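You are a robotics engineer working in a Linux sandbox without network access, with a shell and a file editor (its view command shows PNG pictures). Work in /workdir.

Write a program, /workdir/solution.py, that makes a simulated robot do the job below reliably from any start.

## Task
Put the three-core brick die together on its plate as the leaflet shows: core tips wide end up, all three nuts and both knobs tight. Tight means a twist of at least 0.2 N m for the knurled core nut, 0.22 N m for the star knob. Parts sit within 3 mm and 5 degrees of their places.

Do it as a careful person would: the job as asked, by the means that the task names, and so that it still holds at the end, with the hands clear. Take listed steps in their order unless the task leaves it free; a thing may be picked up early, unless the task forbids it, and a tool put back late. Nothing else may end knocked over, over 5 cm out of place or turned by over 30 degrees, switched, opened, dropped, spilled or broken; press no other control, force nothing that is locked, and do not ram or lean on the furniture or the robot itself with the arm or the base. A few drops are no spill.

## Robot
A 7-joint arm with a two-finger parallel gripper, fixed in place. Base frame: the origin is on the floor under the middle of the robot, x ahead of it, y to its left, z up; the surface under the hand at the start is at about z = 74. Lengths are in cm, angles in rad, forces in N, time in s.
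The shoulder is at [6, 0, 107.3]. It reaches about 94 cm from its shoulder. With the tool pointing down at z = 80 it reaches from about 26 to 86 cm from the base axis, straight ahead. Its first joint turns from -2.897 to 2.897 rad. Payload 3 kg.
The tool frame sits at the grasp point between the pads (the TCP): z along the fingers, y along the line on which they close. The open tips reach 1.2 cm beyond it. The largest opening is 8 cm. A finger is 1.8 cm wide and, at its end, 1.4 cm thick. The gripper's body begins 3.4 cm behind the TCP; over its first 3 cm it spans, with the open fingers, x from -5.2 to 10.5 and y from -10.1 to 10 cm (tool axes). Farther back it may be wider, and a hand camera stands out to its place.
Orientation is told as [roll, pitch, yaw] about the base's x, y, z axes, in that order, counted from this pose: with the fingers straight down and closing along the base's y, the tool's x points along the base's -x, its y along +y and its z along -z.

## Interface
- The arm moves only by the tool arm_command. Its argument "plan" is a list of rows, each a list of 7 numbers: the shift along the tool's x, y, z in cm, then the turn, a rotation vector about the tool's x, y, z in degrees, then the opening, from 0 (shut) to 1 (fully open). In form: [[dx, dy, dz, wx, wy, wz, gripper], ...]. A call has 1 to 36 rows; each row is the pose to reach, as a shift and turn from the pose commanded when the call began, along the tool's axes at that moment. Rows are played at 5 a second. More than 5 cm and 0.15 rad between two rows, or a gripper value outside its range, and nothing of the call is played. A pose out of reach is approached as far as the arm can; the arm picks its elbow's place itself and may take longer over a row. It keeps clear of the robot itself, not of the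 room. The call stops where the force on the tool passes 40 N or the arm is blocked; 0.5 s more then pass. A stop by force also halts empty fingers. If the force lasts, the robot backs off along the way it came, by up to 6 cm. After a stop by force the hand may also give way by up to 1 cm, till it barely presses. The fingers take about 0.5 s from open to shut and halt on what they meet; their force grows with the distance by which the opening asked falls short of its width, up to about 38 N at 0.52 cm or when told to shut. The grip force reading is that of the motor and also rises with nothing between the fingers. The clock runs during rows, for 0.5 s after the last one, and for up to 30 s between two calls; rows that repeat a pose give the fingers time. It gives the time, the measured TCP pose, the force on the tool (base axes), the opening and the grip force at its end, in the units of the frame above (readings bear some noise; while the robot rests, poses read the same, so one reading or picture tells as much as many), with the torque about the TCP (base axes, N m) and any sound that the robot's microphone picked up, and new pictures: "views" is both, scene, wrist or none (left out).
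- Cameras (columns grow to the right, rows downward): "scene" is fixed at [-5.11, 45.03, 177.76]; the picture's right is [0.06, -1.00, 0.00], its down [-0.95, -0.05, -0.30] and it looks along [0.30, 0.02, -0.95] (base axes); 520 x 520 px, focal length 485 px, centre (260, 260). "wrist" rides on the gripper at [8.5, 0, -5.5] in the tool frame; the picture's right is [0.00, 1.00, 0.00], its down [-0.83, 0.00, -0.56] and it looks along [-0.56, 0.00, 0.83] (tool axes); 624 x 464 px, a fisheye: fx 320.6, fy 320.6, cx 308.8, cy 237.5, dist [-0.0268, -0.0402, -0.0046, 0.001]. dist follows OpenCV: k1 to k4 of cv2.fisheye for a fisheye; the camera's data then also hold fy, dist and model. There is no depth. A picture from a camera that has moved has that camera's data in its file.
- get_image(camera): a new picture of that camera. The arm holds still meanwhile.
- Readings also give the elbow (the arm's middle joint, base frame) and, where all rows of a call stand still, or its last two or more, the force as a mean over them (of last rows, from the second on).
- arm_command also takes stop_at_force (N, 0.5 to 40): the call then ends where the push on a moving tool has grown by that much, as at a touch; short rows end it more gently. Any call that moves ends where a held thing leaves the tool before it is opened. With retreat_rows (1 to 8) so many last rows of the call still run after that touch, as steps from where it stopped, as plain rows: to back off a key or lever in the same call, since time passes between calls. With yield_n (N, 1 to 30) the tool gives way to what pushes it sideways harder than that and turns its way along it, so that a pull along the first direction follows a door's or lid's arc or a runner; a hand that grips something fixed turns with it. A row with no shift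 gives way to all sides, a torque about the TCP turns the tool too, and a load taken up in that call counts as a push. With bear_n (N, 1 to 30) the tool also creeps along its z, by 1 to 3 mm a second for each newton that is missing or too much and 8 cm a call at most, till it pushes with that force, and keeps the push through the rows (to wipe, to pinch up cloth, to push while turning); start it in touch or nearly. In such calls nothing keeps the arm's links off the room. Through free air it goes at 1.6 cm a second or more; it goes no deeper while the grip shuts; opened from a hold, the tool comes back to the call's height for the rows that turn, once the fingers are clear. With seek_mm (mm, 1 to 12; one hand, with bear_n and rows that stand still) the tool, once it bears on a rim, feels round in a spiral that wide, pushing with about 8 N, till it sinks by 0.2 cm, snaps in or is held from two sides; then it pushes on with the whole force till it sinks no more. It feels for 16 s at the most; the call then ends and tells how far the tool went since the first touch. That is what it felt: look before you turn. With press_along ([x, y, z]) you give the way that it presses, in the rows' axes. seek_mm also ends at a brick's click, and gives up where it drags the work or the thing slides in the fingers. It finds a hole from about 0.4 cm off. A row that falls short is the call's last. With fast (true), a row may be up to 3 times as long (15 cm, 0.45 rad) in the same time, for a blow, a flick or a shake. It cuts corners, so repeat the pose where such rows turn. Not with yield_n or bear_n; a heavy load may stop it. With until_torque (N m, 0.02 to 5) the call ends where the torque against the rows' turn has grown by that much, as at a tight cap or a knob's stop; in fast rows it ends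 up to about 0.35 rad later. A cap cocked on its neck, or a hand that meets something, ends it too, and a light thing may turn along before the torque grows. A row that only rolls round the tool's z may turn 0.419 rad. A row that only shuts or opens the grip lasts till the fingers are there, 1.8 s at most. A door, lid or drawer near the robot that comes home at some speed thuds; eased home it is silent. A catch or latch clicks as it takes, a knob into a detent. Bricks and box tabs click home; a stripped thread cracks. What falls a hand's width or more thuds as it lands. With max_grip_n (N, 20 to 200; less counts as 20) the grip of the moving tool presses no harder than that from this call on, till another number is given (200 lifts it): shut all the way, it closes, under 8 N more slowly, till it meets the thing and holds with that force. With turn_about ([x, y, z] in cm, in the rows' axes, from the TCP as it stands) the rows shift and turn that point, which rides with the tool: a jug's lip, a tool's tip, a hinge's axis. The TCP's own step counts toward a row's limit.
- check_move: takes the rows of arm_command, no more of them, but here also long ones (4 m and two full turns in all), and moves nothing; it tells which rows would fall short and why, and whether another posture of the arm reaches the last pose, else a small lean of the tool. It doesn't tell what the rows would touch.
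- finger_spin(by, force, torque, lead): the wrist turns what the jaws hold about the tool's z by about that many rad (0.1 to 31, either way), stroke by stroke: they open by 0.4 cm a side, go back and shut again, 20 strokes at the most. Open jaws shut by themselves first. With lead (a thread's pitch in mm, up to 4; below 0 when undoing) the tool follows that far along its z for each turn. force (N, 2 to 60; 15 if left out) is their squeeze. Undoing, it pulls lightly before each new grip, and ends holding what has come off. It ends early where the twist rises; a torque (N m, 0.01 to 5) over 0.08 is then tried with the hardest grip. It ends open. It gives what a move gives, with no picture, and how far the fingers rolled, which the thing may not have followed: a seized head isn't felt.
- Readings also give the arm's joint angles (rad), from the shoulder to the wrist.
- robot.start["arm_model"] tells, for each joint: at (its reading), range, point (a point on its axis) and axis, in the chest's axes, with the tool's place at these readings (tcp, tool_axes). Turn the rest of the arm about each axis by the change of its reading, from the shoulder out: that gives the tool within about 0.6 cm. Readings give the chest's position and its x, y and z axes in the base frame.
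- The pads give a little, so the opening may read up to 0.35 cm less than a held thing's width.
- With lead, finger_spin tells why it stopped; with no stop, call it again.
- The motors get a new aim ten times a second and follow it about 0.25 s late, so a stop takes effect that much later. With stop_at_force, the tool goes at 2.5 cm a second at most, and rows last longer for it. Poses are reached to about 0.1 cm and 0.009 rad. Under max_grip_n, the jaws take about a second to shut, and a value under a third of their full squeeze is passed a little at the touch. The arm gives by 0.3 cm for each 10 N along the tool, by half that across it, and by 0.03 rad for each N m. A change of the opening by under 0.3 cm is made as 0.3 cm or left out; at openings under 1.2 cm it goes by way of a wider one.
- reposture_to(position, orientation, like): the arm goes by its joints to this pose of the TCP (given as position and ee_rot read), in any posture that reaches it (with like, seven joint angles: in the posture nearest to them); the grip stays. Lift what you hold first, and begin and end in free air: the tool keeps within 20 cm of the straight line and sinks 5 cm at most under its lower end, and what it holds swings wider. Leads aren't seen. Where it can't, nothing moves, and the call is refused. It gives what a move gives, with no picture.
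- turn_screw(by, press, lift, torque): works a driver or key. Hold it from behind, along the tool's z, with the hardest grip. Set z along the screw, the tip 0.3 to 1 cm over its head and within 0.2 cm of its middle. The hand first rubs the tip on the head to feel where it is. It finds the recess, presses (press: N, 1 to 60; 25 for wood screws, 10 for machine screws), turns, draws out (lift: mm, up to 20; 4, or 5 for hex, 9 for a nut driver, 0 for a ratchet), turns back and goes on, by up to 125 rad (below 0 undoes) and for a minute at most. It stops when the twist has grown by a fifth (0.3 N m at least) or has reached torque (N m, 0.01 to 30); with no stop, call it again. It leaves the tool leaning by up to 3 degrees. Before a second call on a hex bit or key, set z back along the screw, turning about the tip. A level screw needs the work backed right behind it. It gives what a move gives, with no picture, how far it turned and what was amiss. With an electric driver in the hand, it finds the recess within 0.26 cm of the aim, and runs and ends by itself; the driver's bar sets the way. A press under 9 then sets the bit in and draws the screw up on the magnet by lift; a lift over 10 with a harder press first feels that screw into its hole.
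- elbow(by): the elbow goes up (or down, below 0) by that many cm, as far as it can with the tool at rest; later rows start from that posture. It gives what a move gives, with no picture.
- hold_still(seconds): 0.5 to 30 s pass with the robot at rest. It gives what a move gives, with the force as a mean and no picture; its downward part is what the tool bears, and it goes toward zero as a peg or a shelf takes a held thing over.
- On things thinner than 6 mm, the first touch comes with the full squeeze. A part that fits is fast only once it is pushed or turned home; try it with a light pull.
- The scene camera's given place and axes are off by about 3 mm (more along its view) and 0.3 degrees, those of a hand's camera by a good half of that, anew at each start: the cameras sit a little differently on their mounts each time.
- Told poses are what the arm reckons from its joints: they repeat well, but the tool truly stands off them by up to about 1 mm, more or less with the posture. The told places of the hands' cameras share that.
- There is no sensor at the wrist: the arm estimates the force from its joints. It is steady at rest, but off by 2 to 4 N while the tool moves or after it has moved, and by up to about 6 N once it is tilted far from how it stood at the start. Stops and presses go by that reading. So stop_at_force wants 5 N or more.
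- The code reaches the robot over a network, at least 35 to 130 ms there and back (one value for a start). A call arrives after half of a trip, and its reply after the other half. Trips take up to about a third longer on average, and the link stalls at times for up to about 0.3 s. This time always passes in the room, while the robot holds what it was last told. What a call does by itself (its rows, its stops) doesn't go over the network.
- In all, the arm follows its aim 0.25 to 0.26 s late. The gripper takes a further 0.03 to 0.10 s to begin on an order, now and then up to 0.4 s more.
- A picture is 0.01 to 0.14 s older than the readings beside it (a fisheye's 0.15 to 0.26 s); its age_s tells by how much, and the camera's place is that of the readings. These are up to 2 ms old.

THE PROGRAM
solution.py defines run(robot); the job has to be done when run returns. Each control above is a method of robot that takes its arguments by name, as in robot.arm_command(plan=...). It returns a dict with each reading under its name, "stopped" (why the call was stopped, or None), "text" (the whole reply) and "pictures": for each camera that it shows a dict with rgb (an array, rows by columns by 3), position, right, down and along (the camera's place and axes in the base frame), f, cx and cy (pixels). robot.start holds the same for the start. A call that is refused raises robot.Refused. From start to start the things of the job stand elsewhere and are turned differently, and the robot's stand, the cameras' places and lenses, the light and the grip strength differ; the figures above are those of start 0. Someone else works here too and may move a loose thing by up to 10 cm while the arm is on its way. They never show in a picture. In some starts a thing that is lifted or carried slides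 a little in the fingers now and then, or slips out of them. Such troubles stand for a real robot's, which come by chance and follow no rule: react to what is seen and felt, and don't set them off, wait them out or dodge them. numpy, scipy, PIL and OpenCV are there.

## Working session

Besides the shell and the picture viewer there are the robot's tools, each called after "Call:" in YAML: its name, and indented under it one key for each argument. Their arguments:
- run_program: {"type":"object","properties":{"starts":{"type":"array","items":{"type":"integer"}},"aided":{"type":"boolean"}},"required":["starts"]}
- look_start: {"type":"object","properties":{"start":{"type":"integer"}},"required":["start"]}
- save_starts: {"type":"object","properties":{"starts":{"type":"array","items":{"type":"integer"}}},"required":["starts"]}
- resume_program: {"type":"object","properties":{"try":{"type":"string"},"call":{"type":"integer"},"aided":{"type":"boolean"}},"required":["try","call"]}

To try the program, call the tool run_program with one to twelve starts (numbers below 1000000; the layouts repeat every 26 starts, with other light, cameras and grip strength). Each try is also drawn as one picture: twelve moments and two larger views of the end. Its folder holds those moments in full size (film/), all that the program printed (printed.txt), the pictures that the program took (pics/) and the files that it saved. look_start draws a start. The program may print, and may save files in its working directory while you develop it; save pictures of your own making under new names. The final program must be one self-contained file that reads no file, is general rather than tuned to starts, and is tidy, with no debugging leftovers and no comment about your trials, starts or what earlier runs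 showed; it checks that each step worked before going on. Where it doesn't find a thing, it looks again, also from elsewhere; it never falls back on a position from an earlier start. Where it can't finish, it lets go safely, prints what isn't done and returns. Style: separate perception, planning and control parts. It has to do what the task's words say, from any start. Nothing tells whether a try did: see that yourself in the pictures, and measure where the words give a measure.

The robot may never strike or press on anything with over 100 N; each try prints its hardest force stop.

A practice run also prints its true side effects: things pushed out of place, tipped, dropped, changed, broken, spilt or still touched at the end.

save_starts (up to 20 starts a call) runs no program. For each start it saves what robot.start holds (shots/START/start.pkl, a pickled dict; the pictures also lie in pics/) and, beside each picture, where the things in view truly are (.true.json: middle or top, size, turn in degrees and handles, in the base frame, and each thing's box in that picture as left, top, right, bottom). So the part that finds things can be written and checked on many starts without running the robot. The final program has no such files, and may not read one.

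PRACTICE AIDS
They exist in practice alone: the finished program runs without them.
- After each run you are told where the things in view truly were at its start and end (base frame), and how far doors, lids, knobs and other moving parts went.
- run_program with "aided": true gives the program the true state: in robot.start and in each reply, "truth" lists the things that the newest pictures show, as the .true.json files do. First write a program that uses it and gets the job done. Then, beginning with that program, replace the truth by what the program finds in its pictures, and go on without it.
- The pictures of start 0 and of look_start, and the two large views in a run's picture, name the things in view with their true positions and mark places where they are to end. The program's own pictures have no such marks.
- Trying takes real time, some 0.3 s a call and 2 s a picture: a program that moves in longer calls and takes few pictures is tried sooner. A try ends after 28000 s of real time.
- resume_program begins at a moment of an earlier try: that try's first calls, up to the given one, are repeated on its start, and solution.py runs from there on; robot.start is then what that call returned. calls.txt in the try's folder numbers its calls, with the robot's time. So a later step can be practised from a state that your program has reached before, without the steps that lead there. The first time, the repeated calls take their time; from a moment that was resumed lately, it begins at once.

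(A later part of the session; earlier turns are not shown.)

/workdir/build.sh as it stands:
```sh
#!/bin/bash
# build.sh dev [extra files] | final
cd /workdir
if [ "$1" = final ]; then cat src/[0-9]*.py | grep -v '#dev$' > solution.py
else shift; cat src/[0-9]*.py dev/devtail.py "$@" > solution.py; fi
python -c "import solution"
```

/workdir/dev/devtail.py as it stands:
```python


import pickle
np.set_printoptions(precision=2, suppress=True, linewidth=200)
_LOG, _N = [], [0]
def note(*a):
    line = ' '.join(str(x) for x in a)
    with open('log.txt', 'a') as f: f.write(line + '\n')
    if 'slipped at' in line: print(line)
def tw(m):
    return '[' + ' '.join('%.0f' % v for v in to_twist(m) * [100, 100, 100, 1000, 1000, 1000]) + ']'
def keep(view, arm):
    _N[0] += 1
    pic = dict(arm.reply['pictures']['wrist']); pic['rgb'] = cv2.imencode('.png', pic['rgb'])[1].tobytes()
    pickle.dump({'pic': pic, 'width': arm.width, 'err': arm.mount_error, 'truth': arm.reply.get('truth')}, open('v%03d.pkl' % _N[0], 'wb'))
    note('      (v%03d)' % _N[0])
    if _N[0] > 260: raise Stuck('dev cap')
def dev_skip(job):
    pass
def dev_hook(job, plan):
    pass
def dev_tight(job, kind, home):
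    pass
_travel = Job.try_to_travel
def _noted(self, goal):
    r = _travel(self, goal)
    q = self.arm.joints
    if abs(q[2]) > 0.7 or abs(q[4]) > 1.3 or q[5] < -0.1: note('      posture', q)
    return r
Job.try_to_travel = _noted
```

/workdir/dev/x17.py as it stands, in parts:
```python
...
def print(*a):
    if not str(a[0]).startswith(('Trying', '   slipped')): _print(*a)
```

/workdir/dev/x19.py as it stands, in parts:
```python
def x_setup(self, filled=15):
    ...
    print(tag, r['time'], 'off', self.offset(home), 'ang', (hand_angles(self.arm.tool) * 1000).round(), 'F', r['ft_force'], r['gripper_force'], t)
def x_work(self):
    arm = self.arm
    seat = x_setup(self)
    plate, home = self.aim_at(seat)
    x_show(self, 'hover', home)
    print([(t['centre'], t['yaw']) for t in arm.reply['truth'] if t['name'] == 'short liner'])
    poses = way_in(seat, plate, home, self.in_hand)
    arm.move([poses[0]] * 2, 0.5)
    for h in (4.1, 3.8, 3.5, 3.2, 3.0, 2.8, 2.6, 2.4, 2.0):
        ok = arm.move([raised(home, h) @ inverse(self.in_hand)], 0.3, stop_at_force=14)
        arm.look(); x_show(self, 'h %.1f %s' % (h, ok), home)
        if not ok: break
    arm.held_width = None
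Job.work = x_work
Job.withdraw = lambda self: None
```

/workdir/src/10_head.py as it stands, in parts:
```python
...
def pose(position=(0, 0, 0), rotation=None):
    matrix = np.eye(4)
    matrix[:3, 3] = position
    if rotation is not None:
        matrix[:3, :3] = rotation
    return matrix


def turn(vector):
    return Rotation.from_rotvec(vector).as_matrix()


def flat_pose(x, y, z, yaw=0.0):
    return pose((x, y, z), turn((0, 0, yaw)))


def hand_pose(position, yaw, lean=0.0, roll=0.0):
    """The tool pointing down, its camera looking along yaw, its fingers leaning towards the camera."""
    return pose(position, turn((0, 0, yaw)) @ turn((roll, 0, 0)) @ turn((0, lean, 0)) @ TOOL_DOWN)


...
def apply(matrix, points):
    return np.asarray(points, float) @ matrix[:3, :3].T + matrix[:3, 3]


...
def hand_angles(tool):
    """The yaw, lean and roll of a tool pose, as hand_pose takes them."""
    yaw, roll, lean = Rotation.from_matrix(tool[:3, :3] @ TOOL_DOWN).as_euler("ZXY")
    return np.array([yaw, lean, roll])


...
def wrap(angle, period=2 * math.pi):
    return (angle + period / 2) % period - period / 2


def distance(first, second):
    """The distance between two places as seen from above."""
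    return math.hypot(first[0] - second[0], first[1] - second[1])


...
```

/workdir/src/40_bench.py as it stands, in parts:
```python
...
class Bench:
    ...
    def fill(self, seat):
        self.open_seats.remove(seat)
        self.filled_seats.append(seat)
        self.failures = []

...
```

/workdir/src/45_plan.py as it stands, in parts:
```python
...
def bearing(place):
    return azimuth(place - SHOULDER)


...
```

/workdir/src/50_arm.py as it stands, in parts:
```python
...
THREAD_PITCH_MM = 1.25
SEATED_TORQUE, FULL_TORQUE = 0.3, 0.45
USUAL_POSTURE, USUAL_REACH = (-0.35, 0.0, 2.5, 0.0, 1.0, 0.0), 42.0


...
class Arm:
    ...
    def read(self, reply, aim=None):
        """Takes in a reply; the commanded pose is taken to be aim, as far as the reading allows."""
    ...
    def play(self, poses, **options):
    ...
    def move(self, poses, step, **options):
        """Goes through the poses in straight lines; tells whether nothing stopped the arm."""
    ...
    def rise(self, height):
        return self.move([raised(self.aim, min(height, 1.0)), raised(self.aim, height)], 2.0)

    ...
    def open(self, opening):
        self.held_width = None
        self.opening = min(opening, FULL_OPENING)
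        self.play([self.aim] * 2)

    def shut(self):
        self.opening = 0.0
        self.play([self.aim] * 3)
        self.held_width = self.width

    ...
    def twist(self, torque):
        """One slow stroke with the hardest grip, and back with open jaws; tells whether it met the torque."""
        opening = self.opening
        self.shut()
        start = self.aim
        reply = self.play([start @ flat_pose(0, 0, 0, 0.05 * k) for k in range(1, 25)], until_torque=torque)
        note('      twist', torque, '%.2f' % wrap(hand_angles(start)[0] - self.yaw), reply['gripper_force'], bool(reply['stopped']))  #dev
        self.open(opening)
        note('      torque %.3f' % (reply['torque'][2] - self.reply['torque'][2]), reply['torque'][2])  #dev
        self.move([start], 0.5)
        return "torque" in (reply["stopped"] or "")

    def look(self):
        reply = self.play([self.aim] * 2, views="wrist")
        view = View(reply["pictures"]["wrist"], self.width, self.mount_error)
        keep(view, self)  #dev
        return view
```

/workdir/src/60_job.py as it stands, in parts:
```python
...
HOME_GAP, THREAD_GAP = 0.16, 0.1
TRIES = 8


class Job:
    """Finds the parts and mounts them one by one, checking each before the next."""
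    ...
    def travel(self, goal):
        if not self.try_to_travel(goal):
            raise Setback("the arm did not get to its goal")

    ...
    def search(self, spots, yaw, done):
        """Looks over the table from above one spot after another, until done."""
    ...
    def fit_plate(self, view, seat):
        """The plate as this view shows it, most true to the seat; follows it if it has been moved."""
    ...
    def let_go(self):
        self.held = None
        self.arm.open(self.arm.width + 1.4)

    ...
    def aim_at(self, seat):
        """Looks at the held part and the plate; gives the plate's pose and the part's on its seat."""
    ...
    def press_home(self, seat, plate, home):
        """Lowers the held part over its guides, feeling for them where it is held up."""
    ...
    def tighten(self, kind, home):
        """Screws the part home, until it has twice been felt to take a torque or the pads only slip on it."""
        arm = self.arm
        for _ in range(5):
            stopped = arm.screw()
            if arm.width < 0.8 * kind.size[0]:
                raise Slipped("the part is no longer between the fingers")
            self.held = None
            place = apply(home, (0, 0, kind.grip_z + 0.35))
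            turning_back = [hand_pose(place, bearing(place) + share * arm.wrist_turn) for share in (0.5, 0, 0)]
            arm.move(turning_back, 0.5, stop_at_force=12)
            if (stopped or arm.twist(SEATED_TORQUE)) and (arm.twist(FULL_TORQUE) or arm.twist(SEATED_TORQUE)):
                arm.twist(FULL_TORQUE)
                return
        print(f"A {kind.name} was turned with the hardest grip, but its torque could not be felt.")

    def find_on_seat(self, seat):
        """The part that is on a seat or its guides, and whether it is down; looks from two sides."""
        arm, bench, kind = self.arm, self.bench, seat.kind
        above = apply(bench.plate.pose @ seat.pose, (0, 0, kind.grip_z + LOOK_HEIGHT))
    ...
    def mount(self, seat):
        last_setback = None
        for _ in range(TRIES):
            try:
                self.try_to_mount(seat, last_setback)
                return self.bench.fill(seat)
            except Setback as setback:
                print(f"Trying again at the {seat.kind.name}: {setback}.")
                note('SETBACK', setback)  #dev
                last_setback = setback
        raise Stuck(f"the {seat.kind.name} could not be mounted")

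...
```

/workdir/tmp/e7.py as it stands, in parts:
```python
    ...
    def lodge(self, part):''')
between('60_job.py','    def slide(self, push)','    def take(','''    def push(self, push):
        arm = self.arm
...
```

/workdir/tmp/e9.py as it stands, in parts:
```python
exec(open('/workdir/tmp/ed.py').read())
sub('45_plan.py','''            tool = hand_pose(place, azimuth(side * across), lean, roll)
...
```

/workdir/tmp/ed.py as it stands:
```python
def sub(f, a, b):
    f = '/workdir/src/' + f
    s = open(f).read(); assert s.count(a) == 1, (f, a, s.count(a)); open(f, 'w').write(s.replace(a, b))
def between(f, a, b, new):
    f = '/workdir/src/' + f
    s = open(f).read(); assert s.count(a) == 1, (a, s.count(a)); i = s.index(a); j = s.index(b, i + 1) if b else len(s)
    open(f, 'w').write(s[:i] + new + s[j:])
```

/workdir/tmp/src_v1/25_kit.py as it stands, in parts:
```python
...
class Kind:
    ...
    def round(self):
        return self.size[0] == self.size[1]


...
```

View /workdir/tmp/a.png

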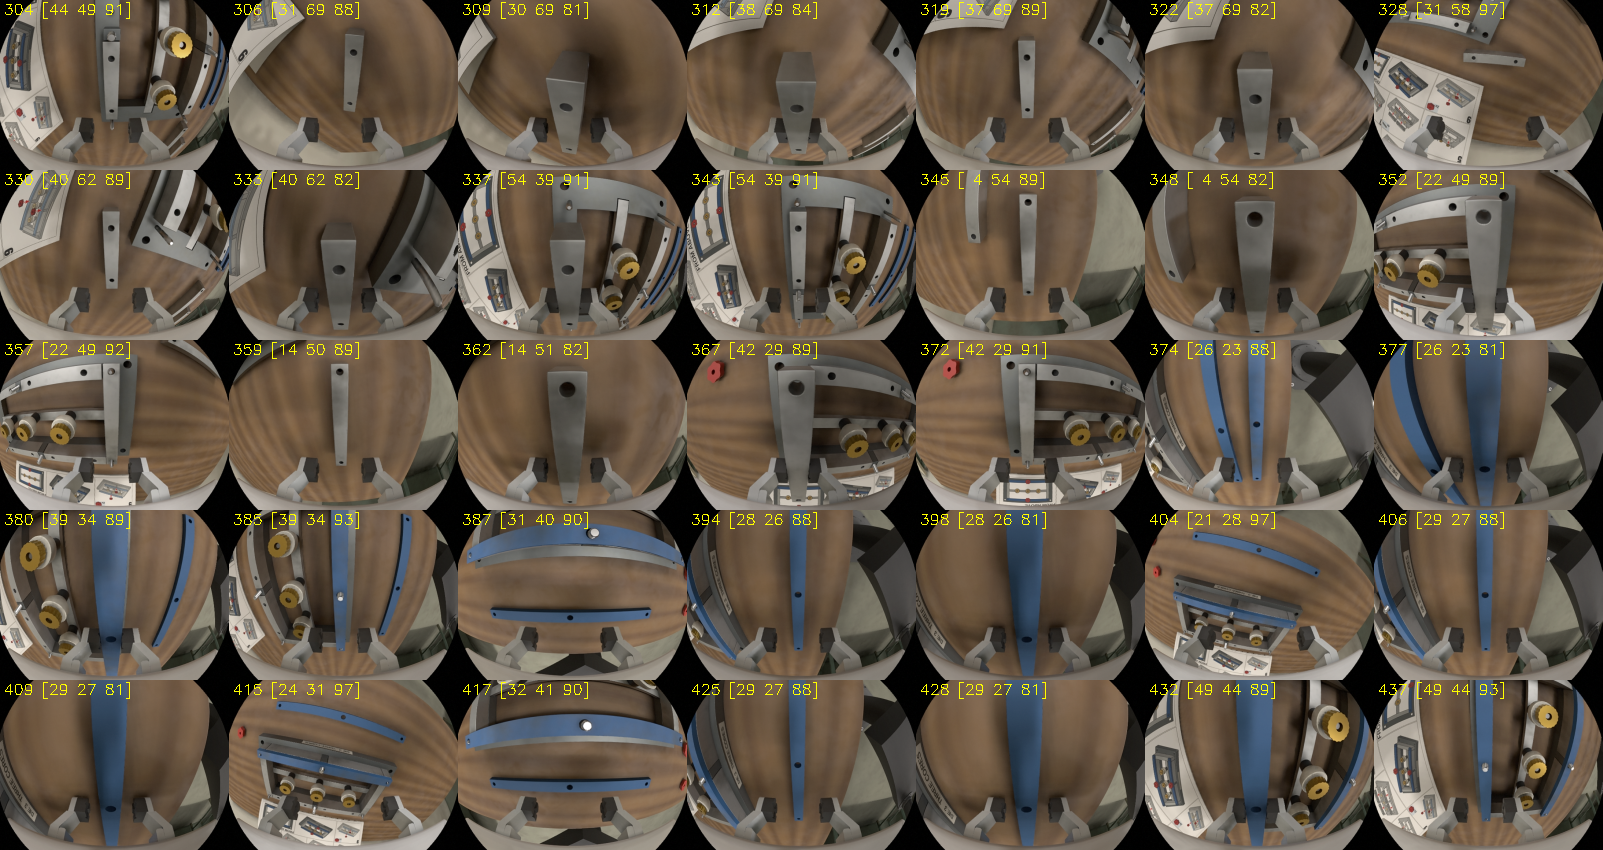

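View /workdir/tmp/b.png

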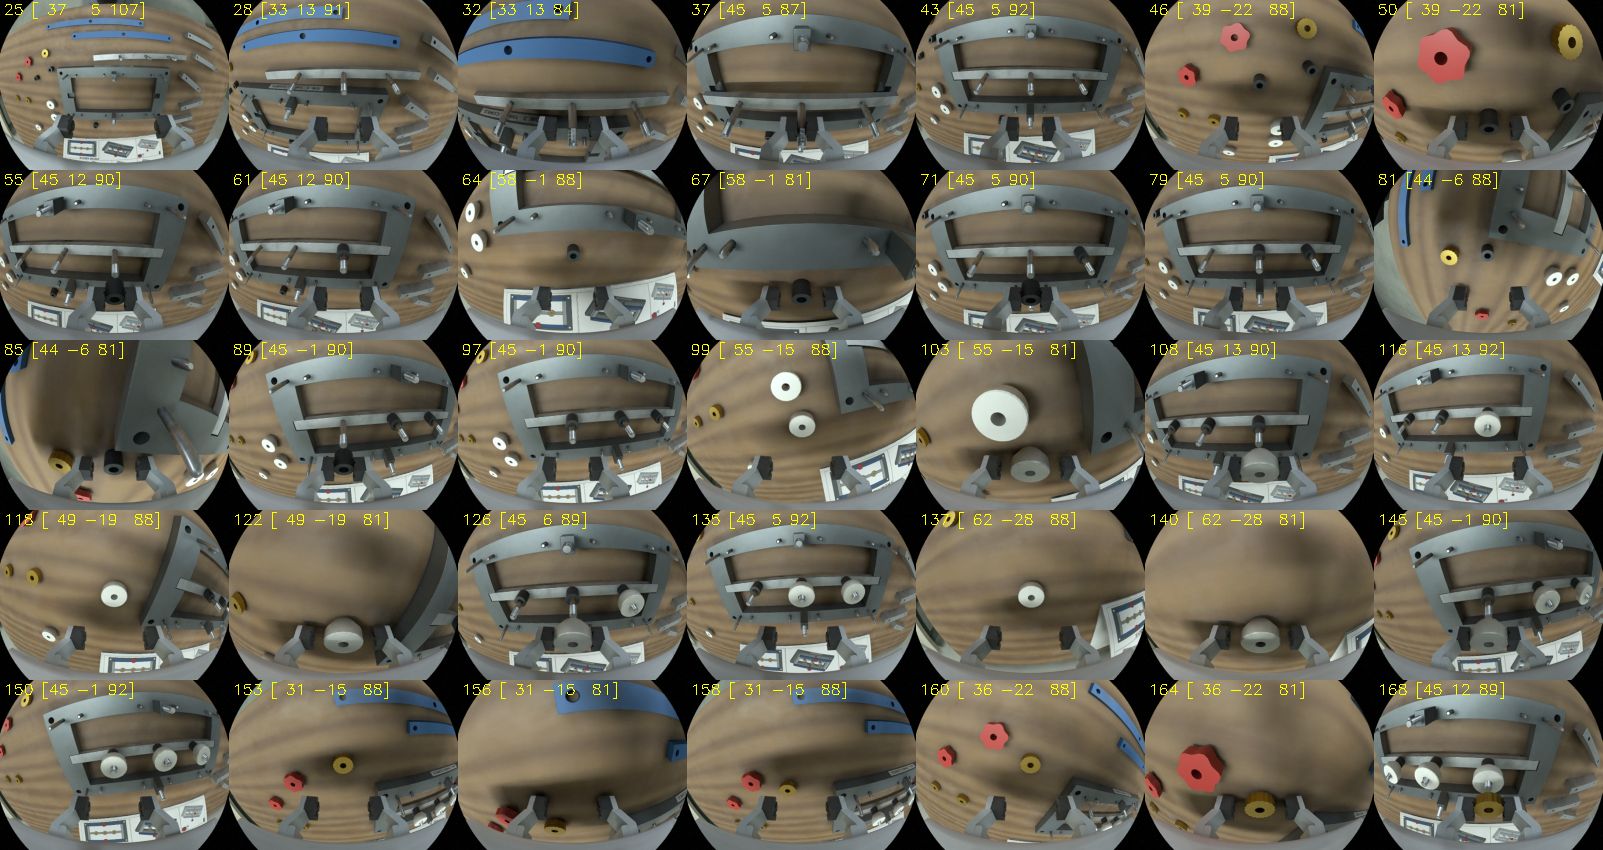

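```bash
cd /workdir && python - <<'P'
import glob,re,numpy as np
rows=[]
for f in sorted(glob.glob('runs/0[23][0-9]_*/log.txt')):
    if not re.search(r'runs/0(29|34|35)',f): continue
    cur=None
    for l in open(f):
        s=l.split()
        if l.startswith(('core nut','star knob')): cur=dict(f=f.split('/')[1],k=s[1],cum=0,seq=[],F=0); rows.append(cur)
        elif l[0]!=' ' and not l.startswith('SETBACK'): cur=None
        elif cur and s[0]=='spin': cur['cum']+=float(s[2]); cur['seq'].append('S%.1f%s'%(float(s[2]),'T' if 'rose' in l else ''))
        elif cur and s[0]=='twist': cur['cum']+=float(s[2]); cur['seq'].append('%s@%s%s'%(s[1][1:],s[2],s[4][0])); cur['F']=float(s[3])
for k in ('nut','knob'):
    r=sorted([x for x in rows if x['k']==k and x['seq']],key=lambda x:x['cum'])
    print(k,len(r),np.percentile([x['cum'] for x in r],[0,10,25,50,75,100]).round(1))
    for x in r[:16]: print('  ',x['f'],'%.1f'%x['cum'],x['F'],' '.join(x['seq']))
print(sorted({(x['f'],round(x['F'])) for x in rows if x['F']},key=lambda a:a[1])[:12])
P
```

```text
nut 108 [37.9 38.3 38.6 39.6 40.8 82.1]
   029_start50 37.9 44.4 S17.8 .3@0.59T .45@1.20F .3@1.20F S16.9T .45@0.11T .45@0.15T
   035_start117 38.1 45.0 S17.6 .3@1.20F S18.2 .3@0.79T .45@0.15T .45@0.15T
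   034_start90 38.2 35.7 S17.8 .3@1.20F S18.2 .3@0.77T .45@0.09T .45@0.15T
   029_start49 38.2 31.3 S18.0 .3@1.20F S18.0 .3@0.79T .45@0.10T .45@0.14T
   029_start49 38.2 31.0 S17.8 .3@1.20F S18.0 .3@0.95T .45@0.11T .45@0.16T
   035_start122 38.2 41.3 S17.8 .3@1.20F S18.2 .3@0.76T .45@0.16T .45@0.17T
   029_start45 38.2 41.2 S18.0 .3@1.20F S18.2 .3@0.73T .45@0.09T .45@0.10T
   029_start45 38.3 40.6 S17.8 .3@1.20F S18.2 .3@0.76T .45@0.14T .45@0.22T
   034_start80 38.3 38.7 S18.0 .3@1.19F S18.0 .3@0.49T .45@0.55T .45@0.10T
   029_start47 38.3 40.7 S18.0 .3@1.20F S18.2 .3@0.67T .45@0.14T .45@0.15T
   035_start117 38.3 45.6 S17.8 .3@1.19F S18.2 .3@1.02T .45@0.04T .45@0.10T
   035_start111 38.3 32.9 S17.8 .3@1.21F S18.0 .3@1.05T .45@0.12T .45@0.15T
   035_start117 38.3 44.7 S17.6 .3@1.20F S18.0 .3@1.17T .45@0.18T .45@0.17T
   034_start88 38.4 41.3 S17.8 .3@1.19F S18.0 .3@1.03T .45@0.18T .45@0.18T
   029_start50 38.4 43.9 S18.0 .3@0.76T .45@1.20F .3@1.20F S16.9T .45@0.24T .45@0.17T
   035_start118 38.4 35.7 S17.8 .3@1.20F S18.2 .3@1.02T .45@0.14T .45@0.10T
knob 70 [ 2.3 38.1 38.2 38.3 38.6 40.4]
   029_start48 2.3 0 S2.3
   034_start94 37.7 38.0 S17.8 .3@0.28T .45@1.20F .3@1.20F S17.1T .45@0.08T .45@0.04T
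   034_start79 37.9 30.8 S17.8 .3@1.20F S14.8 .3@1.20F S2.8T .45@0.02T .45@0.11T
   035_start123 38.0 24.1 S18.0 .3@1.20F S18.2 .3@0.58T .45@0.09T .45@0.05T
   029_start26 38.1 34.7 S17.8 .3@1.19F S18.2 .3@0.21T .45@0.65T .45@0.05T
   035_start104 38.1 31.0 S17.8 .3@1.20F S18.2 .3@0.84T .45@0.05T .45@0.04T
   034_start88 38.1 41.9 S18.0 .3@1.19F S18.2 .3@0.60T .45@0.11T .45@0.06T
   029_start47 38.1 40.5 S18.0 .3@1.20F S18.0 .3@0.70T .45@0.19T .45@0.06T
   035_start124 38.1 36.7 S18.0 .3@1.20F S18.2 .3@0.54T .45@0.19T .45@0.05T
   034_start86 38.1 22.9 S18.0 .3@1.20F S18.2 .3@0.73T .45@0.03T .45@0.03T
   035_start109 38.1 40.1 S17.6 .3@1.20F S17.8 .3@1.20F S0.1T .45@0.07T .45@0.08T
   034_start94 38.1 37.6 S18.2 .3@1.19F S18.2 .3@0.30T .45@0.32T .45@0.02T
   034_start90 38.1 35.7 S18.0 .3@1.20F S18.2 .3@0.60T .45@0.16T .45@0.05T
   029_start49 38.1 31.1 S17.8 .3@1.20F S17.8 .3@1.06T .45@0.13T .45@0.15T
   029_start50 38.1 43.8 S17.8 .3@0.64T .45@1.20F .3@1.20T .45@1.20F S15.8T .45@0.27T .45@0.04T
   035_start118 38.2 35.6 S17.6 .3@1.20F S18.0 .3@1.06T .45@0.17T .45@0.12T
[('029_start51', 21), ('034_start100', 22), ('029_start51', 22), ('035_start123', 22), ('034_start87', 22), ('035_start100', 22), ('034_start86', 23), ('034_start84', 23), ('029_start46', 23), ('035_start100', 24), ('029_start65', 24), ('035_start95', 24)]
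```

```bash
cd /workdir && python - <<'P'
exec(open('/workdir/tmp/ed.py').read())
sub('60_job.py','TRIES = 8\n','TRIES, TRIES_PER_STEP = 8, 16\n')
sub('60_job.py','''        last_setback = None
        for _ in range(TRIES):''','''        last_setback = None
        for _ in range(TRIES_PER_STEP):''')
s=open('/workdir/dev/x19.py').read()
i=s.index('def x_work')
s=s[:i]+'''def x_work(self):
    arm = self.arm
    seat = x_setup(self); b = self.bench
    plate, home = self.aim_at(seat)
    self.press_home(seat, plate, home); self.let_go(); arm.rise(7); b.fill(seat)
    for nut in (b.filled_seats[9], b.filled_seats[7]):
        c = apply(b.plate.pose, nut.pose[:3, 3])
        arm.opening = 4.2
        self.travel(hand_pose(c + (0, 0, 8), bearing(c) + 0.6))
        c = apply(self.fit_plate(arm.look(), nut), nut.pose[:3, 3])
        def yaw():
            arm.look()
            return [t['yaw'] for t in arm.reply['truth'] if 'nut' in t['name'] and distance(t['centre'], c) < 1]
        def stroke(tag, dz=0.35, rate=0.05, total=1.2, dx=0, dy=0, lean=0, **o):
            start = hand_pose(c + (0, 0, 1.45 + dz), bearing(c) + 0.6)
            arm.move([start @ pose((dx, 0, 0), turn((0, lean, 0)))] * 2, 0.5, stop_at_force=12)
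            arm.shut(); arm.held_width = None
            rows = [start @ flat_pose(0, 0, 0, rate * k) @ pose((dx, dy, 0), turn((0, lean, 0))) for k in range(0, min(35, int(total / abs(rate))) + 1)]
            r = arm.play(rows, **o)
            arm.open(4.2)
            print(tag, yaw(), 'grip', r['gripper_force'], r['gripper_width'], 'tz', r['torque'][2], arm.reply['torque'][2], r['ft_force'], r['stopped'])
        print('nut', c, yaw())
        stroke('std'); stroke('std')
        stroke('deep', dz=0.05); stroke('shallow', dz=0.7)
        stroke('slow', rate=0.015)
        stroke('0.14', rate=0.14, total=1.5)
        stroke('0.4', rate=0.4, total=2.0); stroke('0.4', rate=0.4, total=2.0)
        stroke('dy .2', dy=0.2); stroke('dy -.35', dy=-0.35)
        stroke('dx .6', dx=0.6); stroke('dx 1.1', dx=1.1); stroke('dx -1.1', dx=-1.1)
        stroke('lean', lean=0.3, dz=0.5)
        stroke('undo', rate=-0.05, total=0.8)
        stroke('std'); stroke('std'); stroke('std')
        arm.rise(7)
Job.work = x_work
Job.withdraw = lambda self: None
'''
open('/workdir/dev/x22.py','w').write(s)
P
./build.sh dev dev/x22.py
```

```text
(no output)
```

Call:
resume_program:
  try: "036_start266"
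  call: 369
  aided: true

```text
start 266: the program ran to its end; ended at 2006 s after 193 calls; force stops 0; side effects: none; picture: runs/040_start266/film.png
truly, at the start (base frame, cm): core bridge middle [29.6, 34.8, 77.1], turned -50.0 degrees; core sleeve middle [56.5, 14.4, 74.9], turned -151.0 degrees; core tip middle [53.0, 17.7, 75.1], turned -59.0 degrees; core sleeve middle [80.7, 19.8, 74.9], turned 50.0 degrees; core tip middle [50.7, 25.5, 75.1], turned -42.0 degrees; core sleeve middle [41.3, 18.8, 74.9], turned -72.0 degrees; core tip middle [65.9, 35.8, 75.1], turned -151.0 degrees; short liner middle [21.7, 83.1, 75.5], turned -161.0 degrees; short liner middle [18.0, 62.5, 75.5], turned 119.0 degrees; short liner middle [20.3, 69.1, 75.5], turned -42.0 degrees; short liner middle [26.9, 72.9, 75.5], turned -26.0 degrees; long liner middle [7.6, 52.3, 75.5], turned -39.0 degrees; clamp bar middle [12.9, 37.7, 74.5], turned -50.0 degrees; long liner middle [8.3, 58.6, 75.5], turned -51.0 degrees; clamp bar middle [25.5, 32.5, 74.5], turned -45.0 degrees; knurled core nut middle [59.4, 4.8, 74.6], turned -54.0 degrees
truly, at the end (base frame, cm): core bridge middle [37.9, 45.1, 78.0], turned -45.0 degrees; core sleeve middle [37.9, 45.0, 77.0], turned -109.0 degrees; core tip middle [32.8, 50.1, 79.0], turned -70.0 degrees; core sleeve middle [43.0, 40.0, 77.0], turned 48.0 degrees; core tip middle [37.9, 45.1, 79.0], turned -32.0 degrees; core sleeve middle [32.8, 50.1, 77.0], turned -76.0 degrees; core tip middle [43.0, 40.0, 79.0], turned -157.0 degrees; short liner middle [47.6, 45.2, 77.7], turned 135.0 degrees; short liner middle [28.4, 44.9, 77.7], turned 135.0 degrees; short liner middle [37.8, 35.4, 77.7], turned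 -45.0 degrees; short liner middle [38.1, 54.7, 77.7], turned -45.0 degrees; long liner middle [47.6, 35.4, 77.7], turned -135.0 degrees; clamp bar middle [12.9, 37.7, 74.5], turned -50.0 degrees; long liner middle [28.4, 54.7, 77.7], turned -135.0 degrees; clamp bar middle [27.0, 26.4, 74.5], turned -44.0 degrees; knurled core nut middle [32.8, 50.1, 80.8], turned -77.0 degrees
1 2.6 tz 0.11 0.0 [-1.4, 1.2, 0.1] None
0.4 [29.0] grip 23.1 2.6 tz 0.04 0.02 [0.7, 2.1, -0.9] None
0.4 [29.0] grip 22.8 2.6 tz 0.08 -0.02 [-0.5, -0.1, 0.3] None
dy .2 [] grip 23.0 2.54 tz -0.01 -0.02 [2.6, -3.0, 0.0] None
dy -.35 [] grip 22.6 2.54 tz -0.01 -0.01 [-4.1, 3.7, -1.1] None
dx .6 [] grip 16.4 0.0 tz 0.06 0.09 [-4.0, -2.4, -0.8] stopped in row 18: the held thing left the tool; the commanded pose is now the measured one
dx 1.1 [] grip 17.8 0.0 tz 0.0 -0.11 [-0.3, -3.8, -1.8] stopped in row 14: the held thing left the tool; the commanded pose is now the measured one
dx -1.1 [] grip 18.5 0.0 tz 0.02 -0.02 [0.5, 2.9, -0.5] stopped in row 5: the held thing left the tool; the commanded pose is now the measured one
lean [] grip 22.2 2.51 tz 0.16 0.1 [0.3, 0.2, 0.0] None
undo [29.0] grip 23.0 2.57 tz -0.03 0.01 [-0.7, -0.5, -0.1] None
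std [] grip 23.2 2.54 tz -0.07 0.0 [0.1, 2.1, -0.4] None
std [] grip 22.3 2.54 tz -0.01 -0.03 [-1.5, 0.2, 0.3] None
std [] grip 22.6 2.54 tz -0.13 -0.03 [-1.1, 0.4, -0.7] None
nut [32.82 50.22 80.12] [-69.0]
std [-70.0] grip 23.0 2.54 tz 0.21 -0.02 [-1.1, -0.1, -0.1] None
std [-71.0] grip 22.6 2.54 tz 0.09 -0.02 [-0.5, 0.1, 0.1] None
deep [-72.0] grip 23.3 2.54 tz 0.25 -0.01 [0.5, 0.4, 0.6] None
shallow [-73.0] grip 23.1 2.51 tz 0.08 -0.03 [0.0, -0.2, -0.5] None
slow [-74.0] grip 23.1 2.54 tz -0.03 -0.03 [-0.6, -0.3, 0.7] None
0.14 [-74.0] grip 22.4 2.6 tz 0.01 -0.06 [-1.0, 1.2, 0.5] None
0.4 [-74.0] grip 23.3 2.6 tz 0.08 0.1 [-2.3, 0.6, -1.2] None
0.4 [-76.0] grip 22.9 2.6 tz -0.14 -0.03 [-1.5, 0.7, -1.0] None
dy .2 [-76.0] grip 22.6 2.54 tz 0.04 -0.04 [2.6, -1.6, 0.0] None
dy -.35 [-77.0] grip 23.1 2.54 tz 0.01 -0.01 [-5.0, 4.0, -0.1] None
dx .6 [-77.0] grip 17.9 0.0 tz 0.03 0.01 [-1.8, -2.0, -0.1] stopped in row 21: the held thing left the tool; the commanded pose is now the measured one
dx 1.1 [-77.0] grip 18.5 0.0 tz 0.02 0.03 [-0.6, -2.2, 2.3] stopped in row 8: the held thing left the tool; the commanded pose is now the measured one
dx -1.1 [-77.0] grip 17.7 0.0 tz -0.01 0.03 [-0.1, 2.5, -0.1] stopped in row 6: the held thing left the tool; the commanded pose is now the measured one
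lean [-77.0] grip 23.2 2.51 tz 0.09 0.18 [2.3, -0.8, 4.0] None
undo [-76.0] grip 23.3 2.57 tz 0.09 0.09 [-0.6, 0.7, -1.1] None
std [-77.0] grip 22.9 2.54 tz -0.04 -0.03 [-0.1, 2.0, -1.0] None
std [-77.0] grip 22.6 2.54 tz 0.07 0.09 [0.4, -0.1, -0.3] None
std [-77.0] grip 21.5 2.54 tz -0.01 0.09 [-0.5, 1.3, 0.1] None
The die is assembled.
```

```bash
cd /workdir && head -12 runs/040_start266/printed.txt | cut -c1-140;  awk '{d=$2-p; p=$2; if($4=="finger_spin") printf "\n%s:SPIN(%.0f) ",$1,d; else if (seen) printf "%.1f ",d; if($4=="finger_spin") seen=1}' runs/036_start266/calls.txt | cut -c1-130
```

```text
nut [43.01 40.01 80.16] []
std [] grip 22.6 2.54 tz 0.01 0.01 [0.3, -0.6, 0.3] None
std [] grip 22.4 2.54 tz 0.07 -0.02 [-1.5, 0.9, -0.6] None
deep [] grip 23.0 2.54 tz 0.1 -0.01 [-0.2, -1.5, 0.6] None
shallow [] grip 22.9 2.51 tz 0.01 -0.05 [-0.5, -0.2, -1.2] None
slow [] grip 22.7 2.57 tz 0.12 0.05 [-0.9, 0.5, -0.9] None
0.14 [] grip 23.1 2.6 tz 0.11 0.0 [-1.4, 1.2, 0.1] None
0.4 [29.0] grip 23.1 2.6 tz 0.04 0.02 [0.7, 2.1, -0.9] None
0.4 [29.0] grip 22.8 2.6 tz 0.08 -0.02 [-0.5, -0.1, 0.3] None
dy .2 [] grip 23.0 2.54 tz -0.01 -0.02 [2.6, -3.0, 0.0] None
dy -.35 [] grip 22.6 2.54 tz -0.01 -0.01 [-4.1, 3.7, -1.1] None
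dx .6 [] grip 16.4 0.0 tz 0.06 0.09 [-4.0, -2.4, -0.8] stopped in row 18: the held thing left the tool; the commanded pose is now the measur

135:SPIN(62) 4.0 1.4 5.8 1.3 2.4 
141:SPIN(64) 4.4 1.5 5.0 1.2 2.0 1.4 6.6 1.3 2.4 1.4 1.0 1.2 0.9 1.4 6.6 1.2 2.4 1.7 1.0 6.1 1.0 1.7 2.9 1.0 1.5 8.0 4.0 1.0 1.4 1
172:SPIN(63) 4.4 1.4 5.4 1.3 2.4 
178:SPIN(63) 4.4 1.4 5.9 1.2 2.0 1.5 6.6 1.0 2.4 1.4 7.9 1.2 2.4 
192:SPIN(59) 3.4 1.5 7.5 1.2 2.4 1.5 7.1 1.2 2.4 1.5 1.3 1.2 0.8 1.5 6.6 1.2 2.5 1.6 1.0 3.9 1.0 1.7 2.7 1.0 1.4 6.3 1.0 1.4 1.2 
222:SPIN(64) 4.4 1.5 5.4 1.2 2.4 
228:SPIN(63) 4.4 1.5 5.9 1.2 1.8 1.5 6.6 1.2 2.4 1.5 7.1 1.2 2.4 
242:SPIN(68) 3.2 1.4 3.4 1.3 1.4 1.4 5.4 1.2 2.5 1.4 7.0 1.2 2.5 
256:SPIN(64) 1.6 1.4 8.3 1.0 2.4 
262:SPIN(63) 4.5 1.4 1.4 1.2 0.8 1.4 7.5 1.2 2.4 1.8 1.3 1.2 0.8 1.5 7.0 1.4 2.4 1.5 1.0 5.3 1.0 4.0 2.9 1.0 1.5 7.4 1.0 1.8 4.6 1
```

```bash
cd /workdir && python - <<'P'
exec(open('/workdir/tmp/ed.py').read())
sub('50_arm.py','SEATED_TORQUE, FULL_TORQUE = 0.3, 0.45\n','SEATED_TORQUE, FULL_TORQUE = 0.3, 0.45\nLAST_STROKES = 9\n')
between('50_arm.py','''        opening = self.opening
        self.shut()
''','''    def look(self):''','''        opening, start = self.opening, self.aim
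        self.shut()
        reply = self.play([self.aim @ flat_pose(0, 0, 0, 0.05 * k) for k in range(1, 25)], until_torque=torque)
        note('      twist', torque, '%.2f' % wrap(hand_angles(start)[0] - self.yaw), reply['gripper_force'], reply['position'], bool(reply['stopped']))  #dev
        self.open(opening)
        note('      torque %.3f' % (reply['torque'][2] - self.reply['torque'][2]), reply['torque'][2])  #dev
        self.move([start], 0.5)
        return "torque" in (reply["stopped"] or "")

    def pull_tight(self):
        """Twists until the full torque is met twice running; pads that slip still gain a little with each stroke."""
        met = False
        for _ in range(LAST_STROKES):
            met_before, met = met, self.twist(FULL_TORQUE)
            if met and met_before:
                return

''')
sub('60_job.py','''        """Screws the part home, until it has twice been felt to take a torque or the pads only slip on it."""''','''        """Screws the part down until it has twice been felt to resist or is long since home, and pulls it tight."""''')
sub('60_job.py','''                arm.twist(FULL_TORQUE)
                return
        print(f"A {kind.name} was turned with the hardest grip, but its torque could not be felt.")
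''','''                break
        else:
            print(f"A {kind.name} was turned with the hardest grip, but its torque could not be felt.")
        arm.pull_tight()
''')
s=open('/workdir/dev/x22.py').read()
i=s.index("        def stroke(")
s=s[:i].replace("(b.filled_seats[9], b.filled_seats[7])","(b.filled_seats[7],)")+'''        print('nut', c, yaw())
        arm.move([hand_pose(c + (0, 0, 1.8), bearing(c))] * 2, 0.5, stop_at_force=12)
        arm.pull_tight()
        print('after', yaw())
        arm.rise(7)
Job.work = x_work
Job.withdraw = lambda self: None
'''
open('/workdir/dev/x23.py','w').write(s)
P
./build.sh dev dev/x23.py
```

```text
(no output)
```

Call:
resume_program:
  try: "036_start266"
  call: 369
  aided: true

```text
start 266: the program ran to its end; ended at 1715 s after 47 calls; force stops 0; side effects: none; picture: runs/041_start266/film.png
truly, at the start (base frame, cm): core bridge middle [29.6, 34.8, 77.1], turned -50.0 degrees; core sleeve middle [56.5, 14.4, 74.9], turned -151.0 degrees; core tip middle [53.0, 17.7, 75.1], turned -59.0 degrees; core sleeve middle [80.7, 19.8, 74.9], turned 50.0 degrees; core tip middle [50.7, 25.5, 75.1], turned -42.0 degrees; core sleeve middle [41.3, 18.8, 74.9], turned -72.0 degrees; core tip middle [65.9, 35.8, 75.1], turned -151.0 degrees; short liner middle [21.7, 83.1, 75.5], turned -161.0 degrees; short liner middle [18.0, 62.5, 75.5], turned 119.0 degrees; short liner middle [20.3, 69.1, 75.5], turned -42.0 degrees; short liner middle [26.9, 72.9, 75.5], turned -26.0 degrees; long liner middle [7.6, 52.3, 75.5], turned -39.0 degrees; clamp bar middle [12.9, 37.7, 74.5], turned -50.0 degrees; long liner middle [8.3, 58.6, 75.5], turned -51.0 degrees; clamp bar middle [25.5,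 32.5, 74.5], turned -45.0 degrees; knurled core nut middle [59.4, 4.8, 74.6], turned -54.0 degrees
truly, at the end (base frame, cm): core bridge middle [37.9, 45.1, 78.0], turned -45.0 degrees; core sleeve middle [37.9, 45.1, 77.0], turned -109.0 degrees; core tip middle [32.9, 50.2, 79.0], turned -71.0 degrees; core sleeve middle [43.0, 40.0, 77.0], turned 48.0 degrees; core tip middle [37.9, 45.1, 79.0], turned -33.0 degrees; core sleeve middle [32.9, 50.2, 77.0], turned -76.0 degrees; core tip middle [43.0, 40.0, 79.0], turned -156.0 degrees; short liner middle [47.6, 45.2, 77.7], turned 135.0 degrees; short liner middle [28.4, 45.0, 77.7], turned 135.0 degrees; short liner middle [37.8, 35.4, 77.7], turned -45.0 degrees; short liner middle [38.1, 54.7, 77.7], turned -45.0 degrees; long liner middle [47.6, 35.4, 77.7], turned -135.0 degrees; clamp bar middle [12.9, 37.7, 74.5], turned -50.0 degrees; long liner middle [28.4, 54.7, 77.7], turned -135.0 degrees; clamp bar middle [27.0, 26.4, 74.5], turned -44.0 degrees; knurled core nut middle [32.9, 50.2, 80.8], turned -78.0 degrees
nut [32.82 50.24 80.11] [-69.0]
after [-78.0]
The die is assembled.
```

```bash
cd /workdir && grep -E "twist|torque|down" runs/041_start266/log.txt; ./build.sh final; awk 'length>120{print FILENAME": "FNR": "length}' solution.py; grep -n "note(\|keep(\|dev_\|#dev" solution.py; diff tmp/solution_036.py solution.py
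```

```text
      down -0.09 [0.3, 1.9, -6.4] [ 0.02 -0.1  -0.09]
      twist 0.45 1.20 22.8 [32.82, 50.23, 81.98] False
      torque 0.160 0.21
      twist 0.45 1.20 23.0 [32.8, 50.24, 81.95] False
      torque 0.140 0.08
      twist 0.45 1.19 22.7 [32.84, 50.26, 81.93] False
      torque 0.170 0.18
      twist 0.45 1.19 23.2 [32.86, 50.25, 81.92] False
      torque 0.150 0.14
      twist 0.45 1.20 23.1 [32.85, 50.26, 81.98] False
      torque 0.180 0.09
      twist 0.45 1.20 23.3 [32.84, 50.25, 81.96] False
      torque 0.130 0.14
      twist 0.45 1.20 22.8 [32.83, 50.28, 81.96] False
      torque 0.260 0.21
      twist 0.45 1.20 23.1 [32.83, 50.28, 81.95] False
      torque 0.210 0.12
      twist 0.45 1.19 23.0 [32.83, 50.27, 81.93] False
      torque 0.190 0.14
956a957,960
> PAST_POST = np.array([(0.2, STUD_HEIGHT + 0.4), (0.2, POST_HEIGHT - 0.3), (0, DOWEL_HEIGHT + 0.3),
>                       (0, DOWEL_HEIGHT - 0.6), (-0.08, 0.2), (-0.08, -0.1)])
> PAST_SHORT_LINERS = np.array([(0, CORNER_PIN_HEIGHT + 0.4), (0, CORNER_PIN_HEIGHT - 0.3), (0.14, 3.3),
>                               (0.14, 2.5), (0, 1.9), (0, -0.1)])
963,965c967,970
<     On its way down the part passes guides that reach guide above the seat, and keeps
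<     aside by dodge until it is past the post. It comes to a stop thread above the
<     seat, and is screwed home from there.
---
>     On its way down the part passes guides that reach guide above the seat. It comes
>     to a stop thread above the seat, and is screwed home from there. A part that has
>     to keep clear of its neighbours goes by the offsets in detour, along the plate
>     and up from the seat.
971c976
<     dodge: tuple = (0.0, 0.0, 0.0)
---
>     detour: tuple = ()
983c988
<     seats += [Seat(SHORT_LINER, flat_pose(s * LINER_X, t * WALL_Y, z), STUD_HEIGHT, dodge=(0.2 * s, 0, 0))
---
>     seats += [Seat(SHORT_LINER, flat_pose(s * LINER_X, t * WALL_Y, z), STUD_HEIGHT, 0, PAST_POST * (s, 1))
985c990,991
<     seats += [Seat(LONG_LINER, flat_pose(s * WALL_X, 0, z, math.pi / 2), CORNER_PIN_HEIGHT) for s in sides]
---
>     seats += [Seat(LONG_LINER, flat_pose(s * WALL_X, 0, z, math.pi / 2), CORNER_PIN_HEIGHT, 0,
>                    PAST_SHORT_LINERS * (s, 1)) for s in sides]
1467,1470c1473,1475
<     offsets = [np.add(seat.dodge, (0, 0, seat.guide + 0.4)), (0, 0, seat.thread - (0.25 if seat.thread else 0.1))]
<     if any(seat.dodge):
<         offsets[1:1] = [np.add(seat.dodge, (0, 0, POST_HEIGHT - 0.3)), (0, 0, DOWEL_HEIGHT + 0.3)]
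<     return [shifted(home, plate[:3, :3] @ offset) @ inverse(in_hand) for offset in offsets]
---
>     straight = [(0, seat.guide + 0.4), (0, seat.thread - (0.25 if seat.thread else 0.1))]
>     return [shifted(home, plate[:3, :3] @ (x, 0, z)) @ inverse(in_hand)
>             for x, z in (seat.detour if len(seat.detour) else straight)]
1501a1507
> LAST_STROKES = 9
1629c1635
<         opening = self.opening
---
>         opening, start = self.opening, self.aim
1631,1632c1637
<         start = self.aim
<         reply = self.play([start @ flat_pose(0, 0, 0, 0.05 * k) for k in range(1, 25)], until_torque=torque)
---
>         reply = self.play([self.aim @ flat_pose(0, 0, 0, 0.05 * k) for k in range(1, 25)], until_torque=torque)
1636a1642,1649
>     def pull_tight(self):
>         """Twists until the full torque is met twice running; pads that slip still gain a little with each stroke."""
>         met = False
>         for _ in range(LAST_STROKES):
>             met_before, met = met, self.twist(FULL_TORQUE)
>             if met and met_before:
>                 return
> 
1651c1664
< TRIES = 8
---
> TRIES, TRIES_PER_STEP = 8, 16
1926c1939
<         """Screws the part home, until it has twice been felt to take a torque or the pads only slip on it."""
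---
>         """Screws the part down until it has twice been felt to resist or is long since home, and pulls it tight."""
1937,1939c1950,1953
<                 arm.twist(FULL_TORQUE)
<                 return
<         print(f"A {kind.name} was turned with the hardest grip, but its torque could not be felt.")
---
>                 break
>         else:
>             print(f"A {kind.name} was turned with the hardest grip, but its torque could not be felt.")
>         arm.pull_tight()
2004c2018
<         for _ in range(TRIES):
---
>         for _ in range(TRIES_PER_STEP):
```

```bash
cd /workdir && ./build.sh final && wc -l solution.py && python -c "import ast;ast.parse(open('solution.py').read())" && python -m pyflakes solution.py 2>/dev/null; diff tmp/solution_036.py solution.py
```

```text
2055 solution.py
956a957,960
> PAST_POST = np.array([(0.2, STUD_HEIGHT + 0.4), (0.2, POST_HEIGHT - 0.3), (0, DOWEL_HEIGHT + 0.3),
>                       (0, DOWEL_HEIGHT - 0.6), (-0.08, 0.2), (-0.08, -0.1)])
> PAST_SHORT_LINERS = np.array([(0, CORNER_PIN_HEIGHT + 0.4), (0, CORNER_PIN_HEIGHT - 0.3), (0.14, 3.3),
>                               (0.14, 2.5), (0, 1.9), (0, -0.1)])
963,965c967,970
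<     On its way down the part passes guides that reach guide above the seat, and keeps
<     aside by dodge until it is past the post. It comes to a stop thread above the
<     seat, and is screwed home from there.
---
>     On its way down the part passes guides that reach guide above the seat. It comes
>     to a stop thread above the seat, and is screwed home from there. A part that has
>     to keep clear of its neighbours goes by the offsets in detour, along the plate
>     and up from the seat.
971c976
<     dodge: tuple = (0.0, 0.0, 0.0)
---
>     detour: tuple = ()
983c988
<     seats += [Seat(SHORT_LINER, flat_pose(s * LINER_X, t * WALL_Y, z), STUD_HEIGHT, dodge=(0.2 * s, 0, 0))
---
>     seats += [Seat(SHORT_LINER, flat_pose(s * LINER_X, t * WALL_Y, z), STUD_HEIGHT, 0, PAST_POST * (s, 1))
985c990,991
<     seats += [Seat(LONG_LINER, flat_pose(s * WALL_X, 0, z, math.pi / 2), CORNER_PIN_HEIGHT) for s in sides]
---
>     seats += [Seat(LONG_LINER, flat_pose(s * WALL_X, 0, z, math.pi / 2), CORNER_PIN_HEIGHT, 0,
>                    PAST_SHORT_LINERS * (s, 1)) for s in sides]
1467,1470c1473,1475
<     offsets = [np.add(seat.dodge, (0, 0, seat.guide + 0.4)), (0, 0, seat.thread - (0.25 if seat.thread else 0.1))]
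<     if any(seat.dodge):
<         offsets[1:1] = [np.add(seat.dodge, (0, 0, POST_HEIGHT - 0.3)), (0, 0, DOWEL_HEIGHT + 0.3)]
<     return [shifted(home, plate[:3, :3] @ offset) @ inverse(in_hand) for offset in offsets]
---
>     straight = [(0, seat.guide + 0.4), (0, seat.thread - (0.25 if seat.thread else 0.1))]
>     return [shifted(home, plate[:3, :3] @ (x, 0, z)) @ inverse(in_hand)
>             for x, z in (seat.detour if len(seat.detour) else straight)]
1501a1507
> LAST_STROKES = 9
1629c1635
<         opening = self.opening
---
>         opening, start = self.opening, self.aim
1631,1632c1637
<         start = self.aim
<         reply = self.play([start @ flat_pose(0, 0, 0, 0.05 * k) for k in range(1, 25)], until_torque=torque)
---
>         reply = self.play([self.aim @ flat_pose(0, 0, 0, 0.05 * k) for k in range(1, 25)], until_torque=torque)
1636a1642,1649
>     def pull_tight(self):
>         """Twists until the full torque is met twice running; pads that slip still gain a little with each stroke."""
>         met = False
>         for _ in range(LAST_STROKES):
>             met_before, met = met, self.twist(FULL_TORQUE)
>             if met and met_before:
>                 return
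> 
1651c1664
< TRIES = 8
---
> TRIES, TRIES_PER_STEP = 8, 16
1926c1939
<         """Screws the part home, until it has twice been felt to take a torque or the pads only slip on it."""
---
>         """Screws the part down until it has twice been felt to resist or is long since home, and pulls it tight."""
1937,1939c1950,1953
<                 arm.twist(FULL_TORQUE)
<                 return
<         print(f"A {kind.name} was turned with the hardest grip, but its torque could not be felt.")
---
>                 break
>         else:
>             print(f"A {kind.name} was turned with the hardest grip, but its torque could not be felt.")
>         arm.pull_tight()
2004c2018
<         for _ in range(TRIES):
---
>         for _ in range(TRIES_PER_STEP):
```

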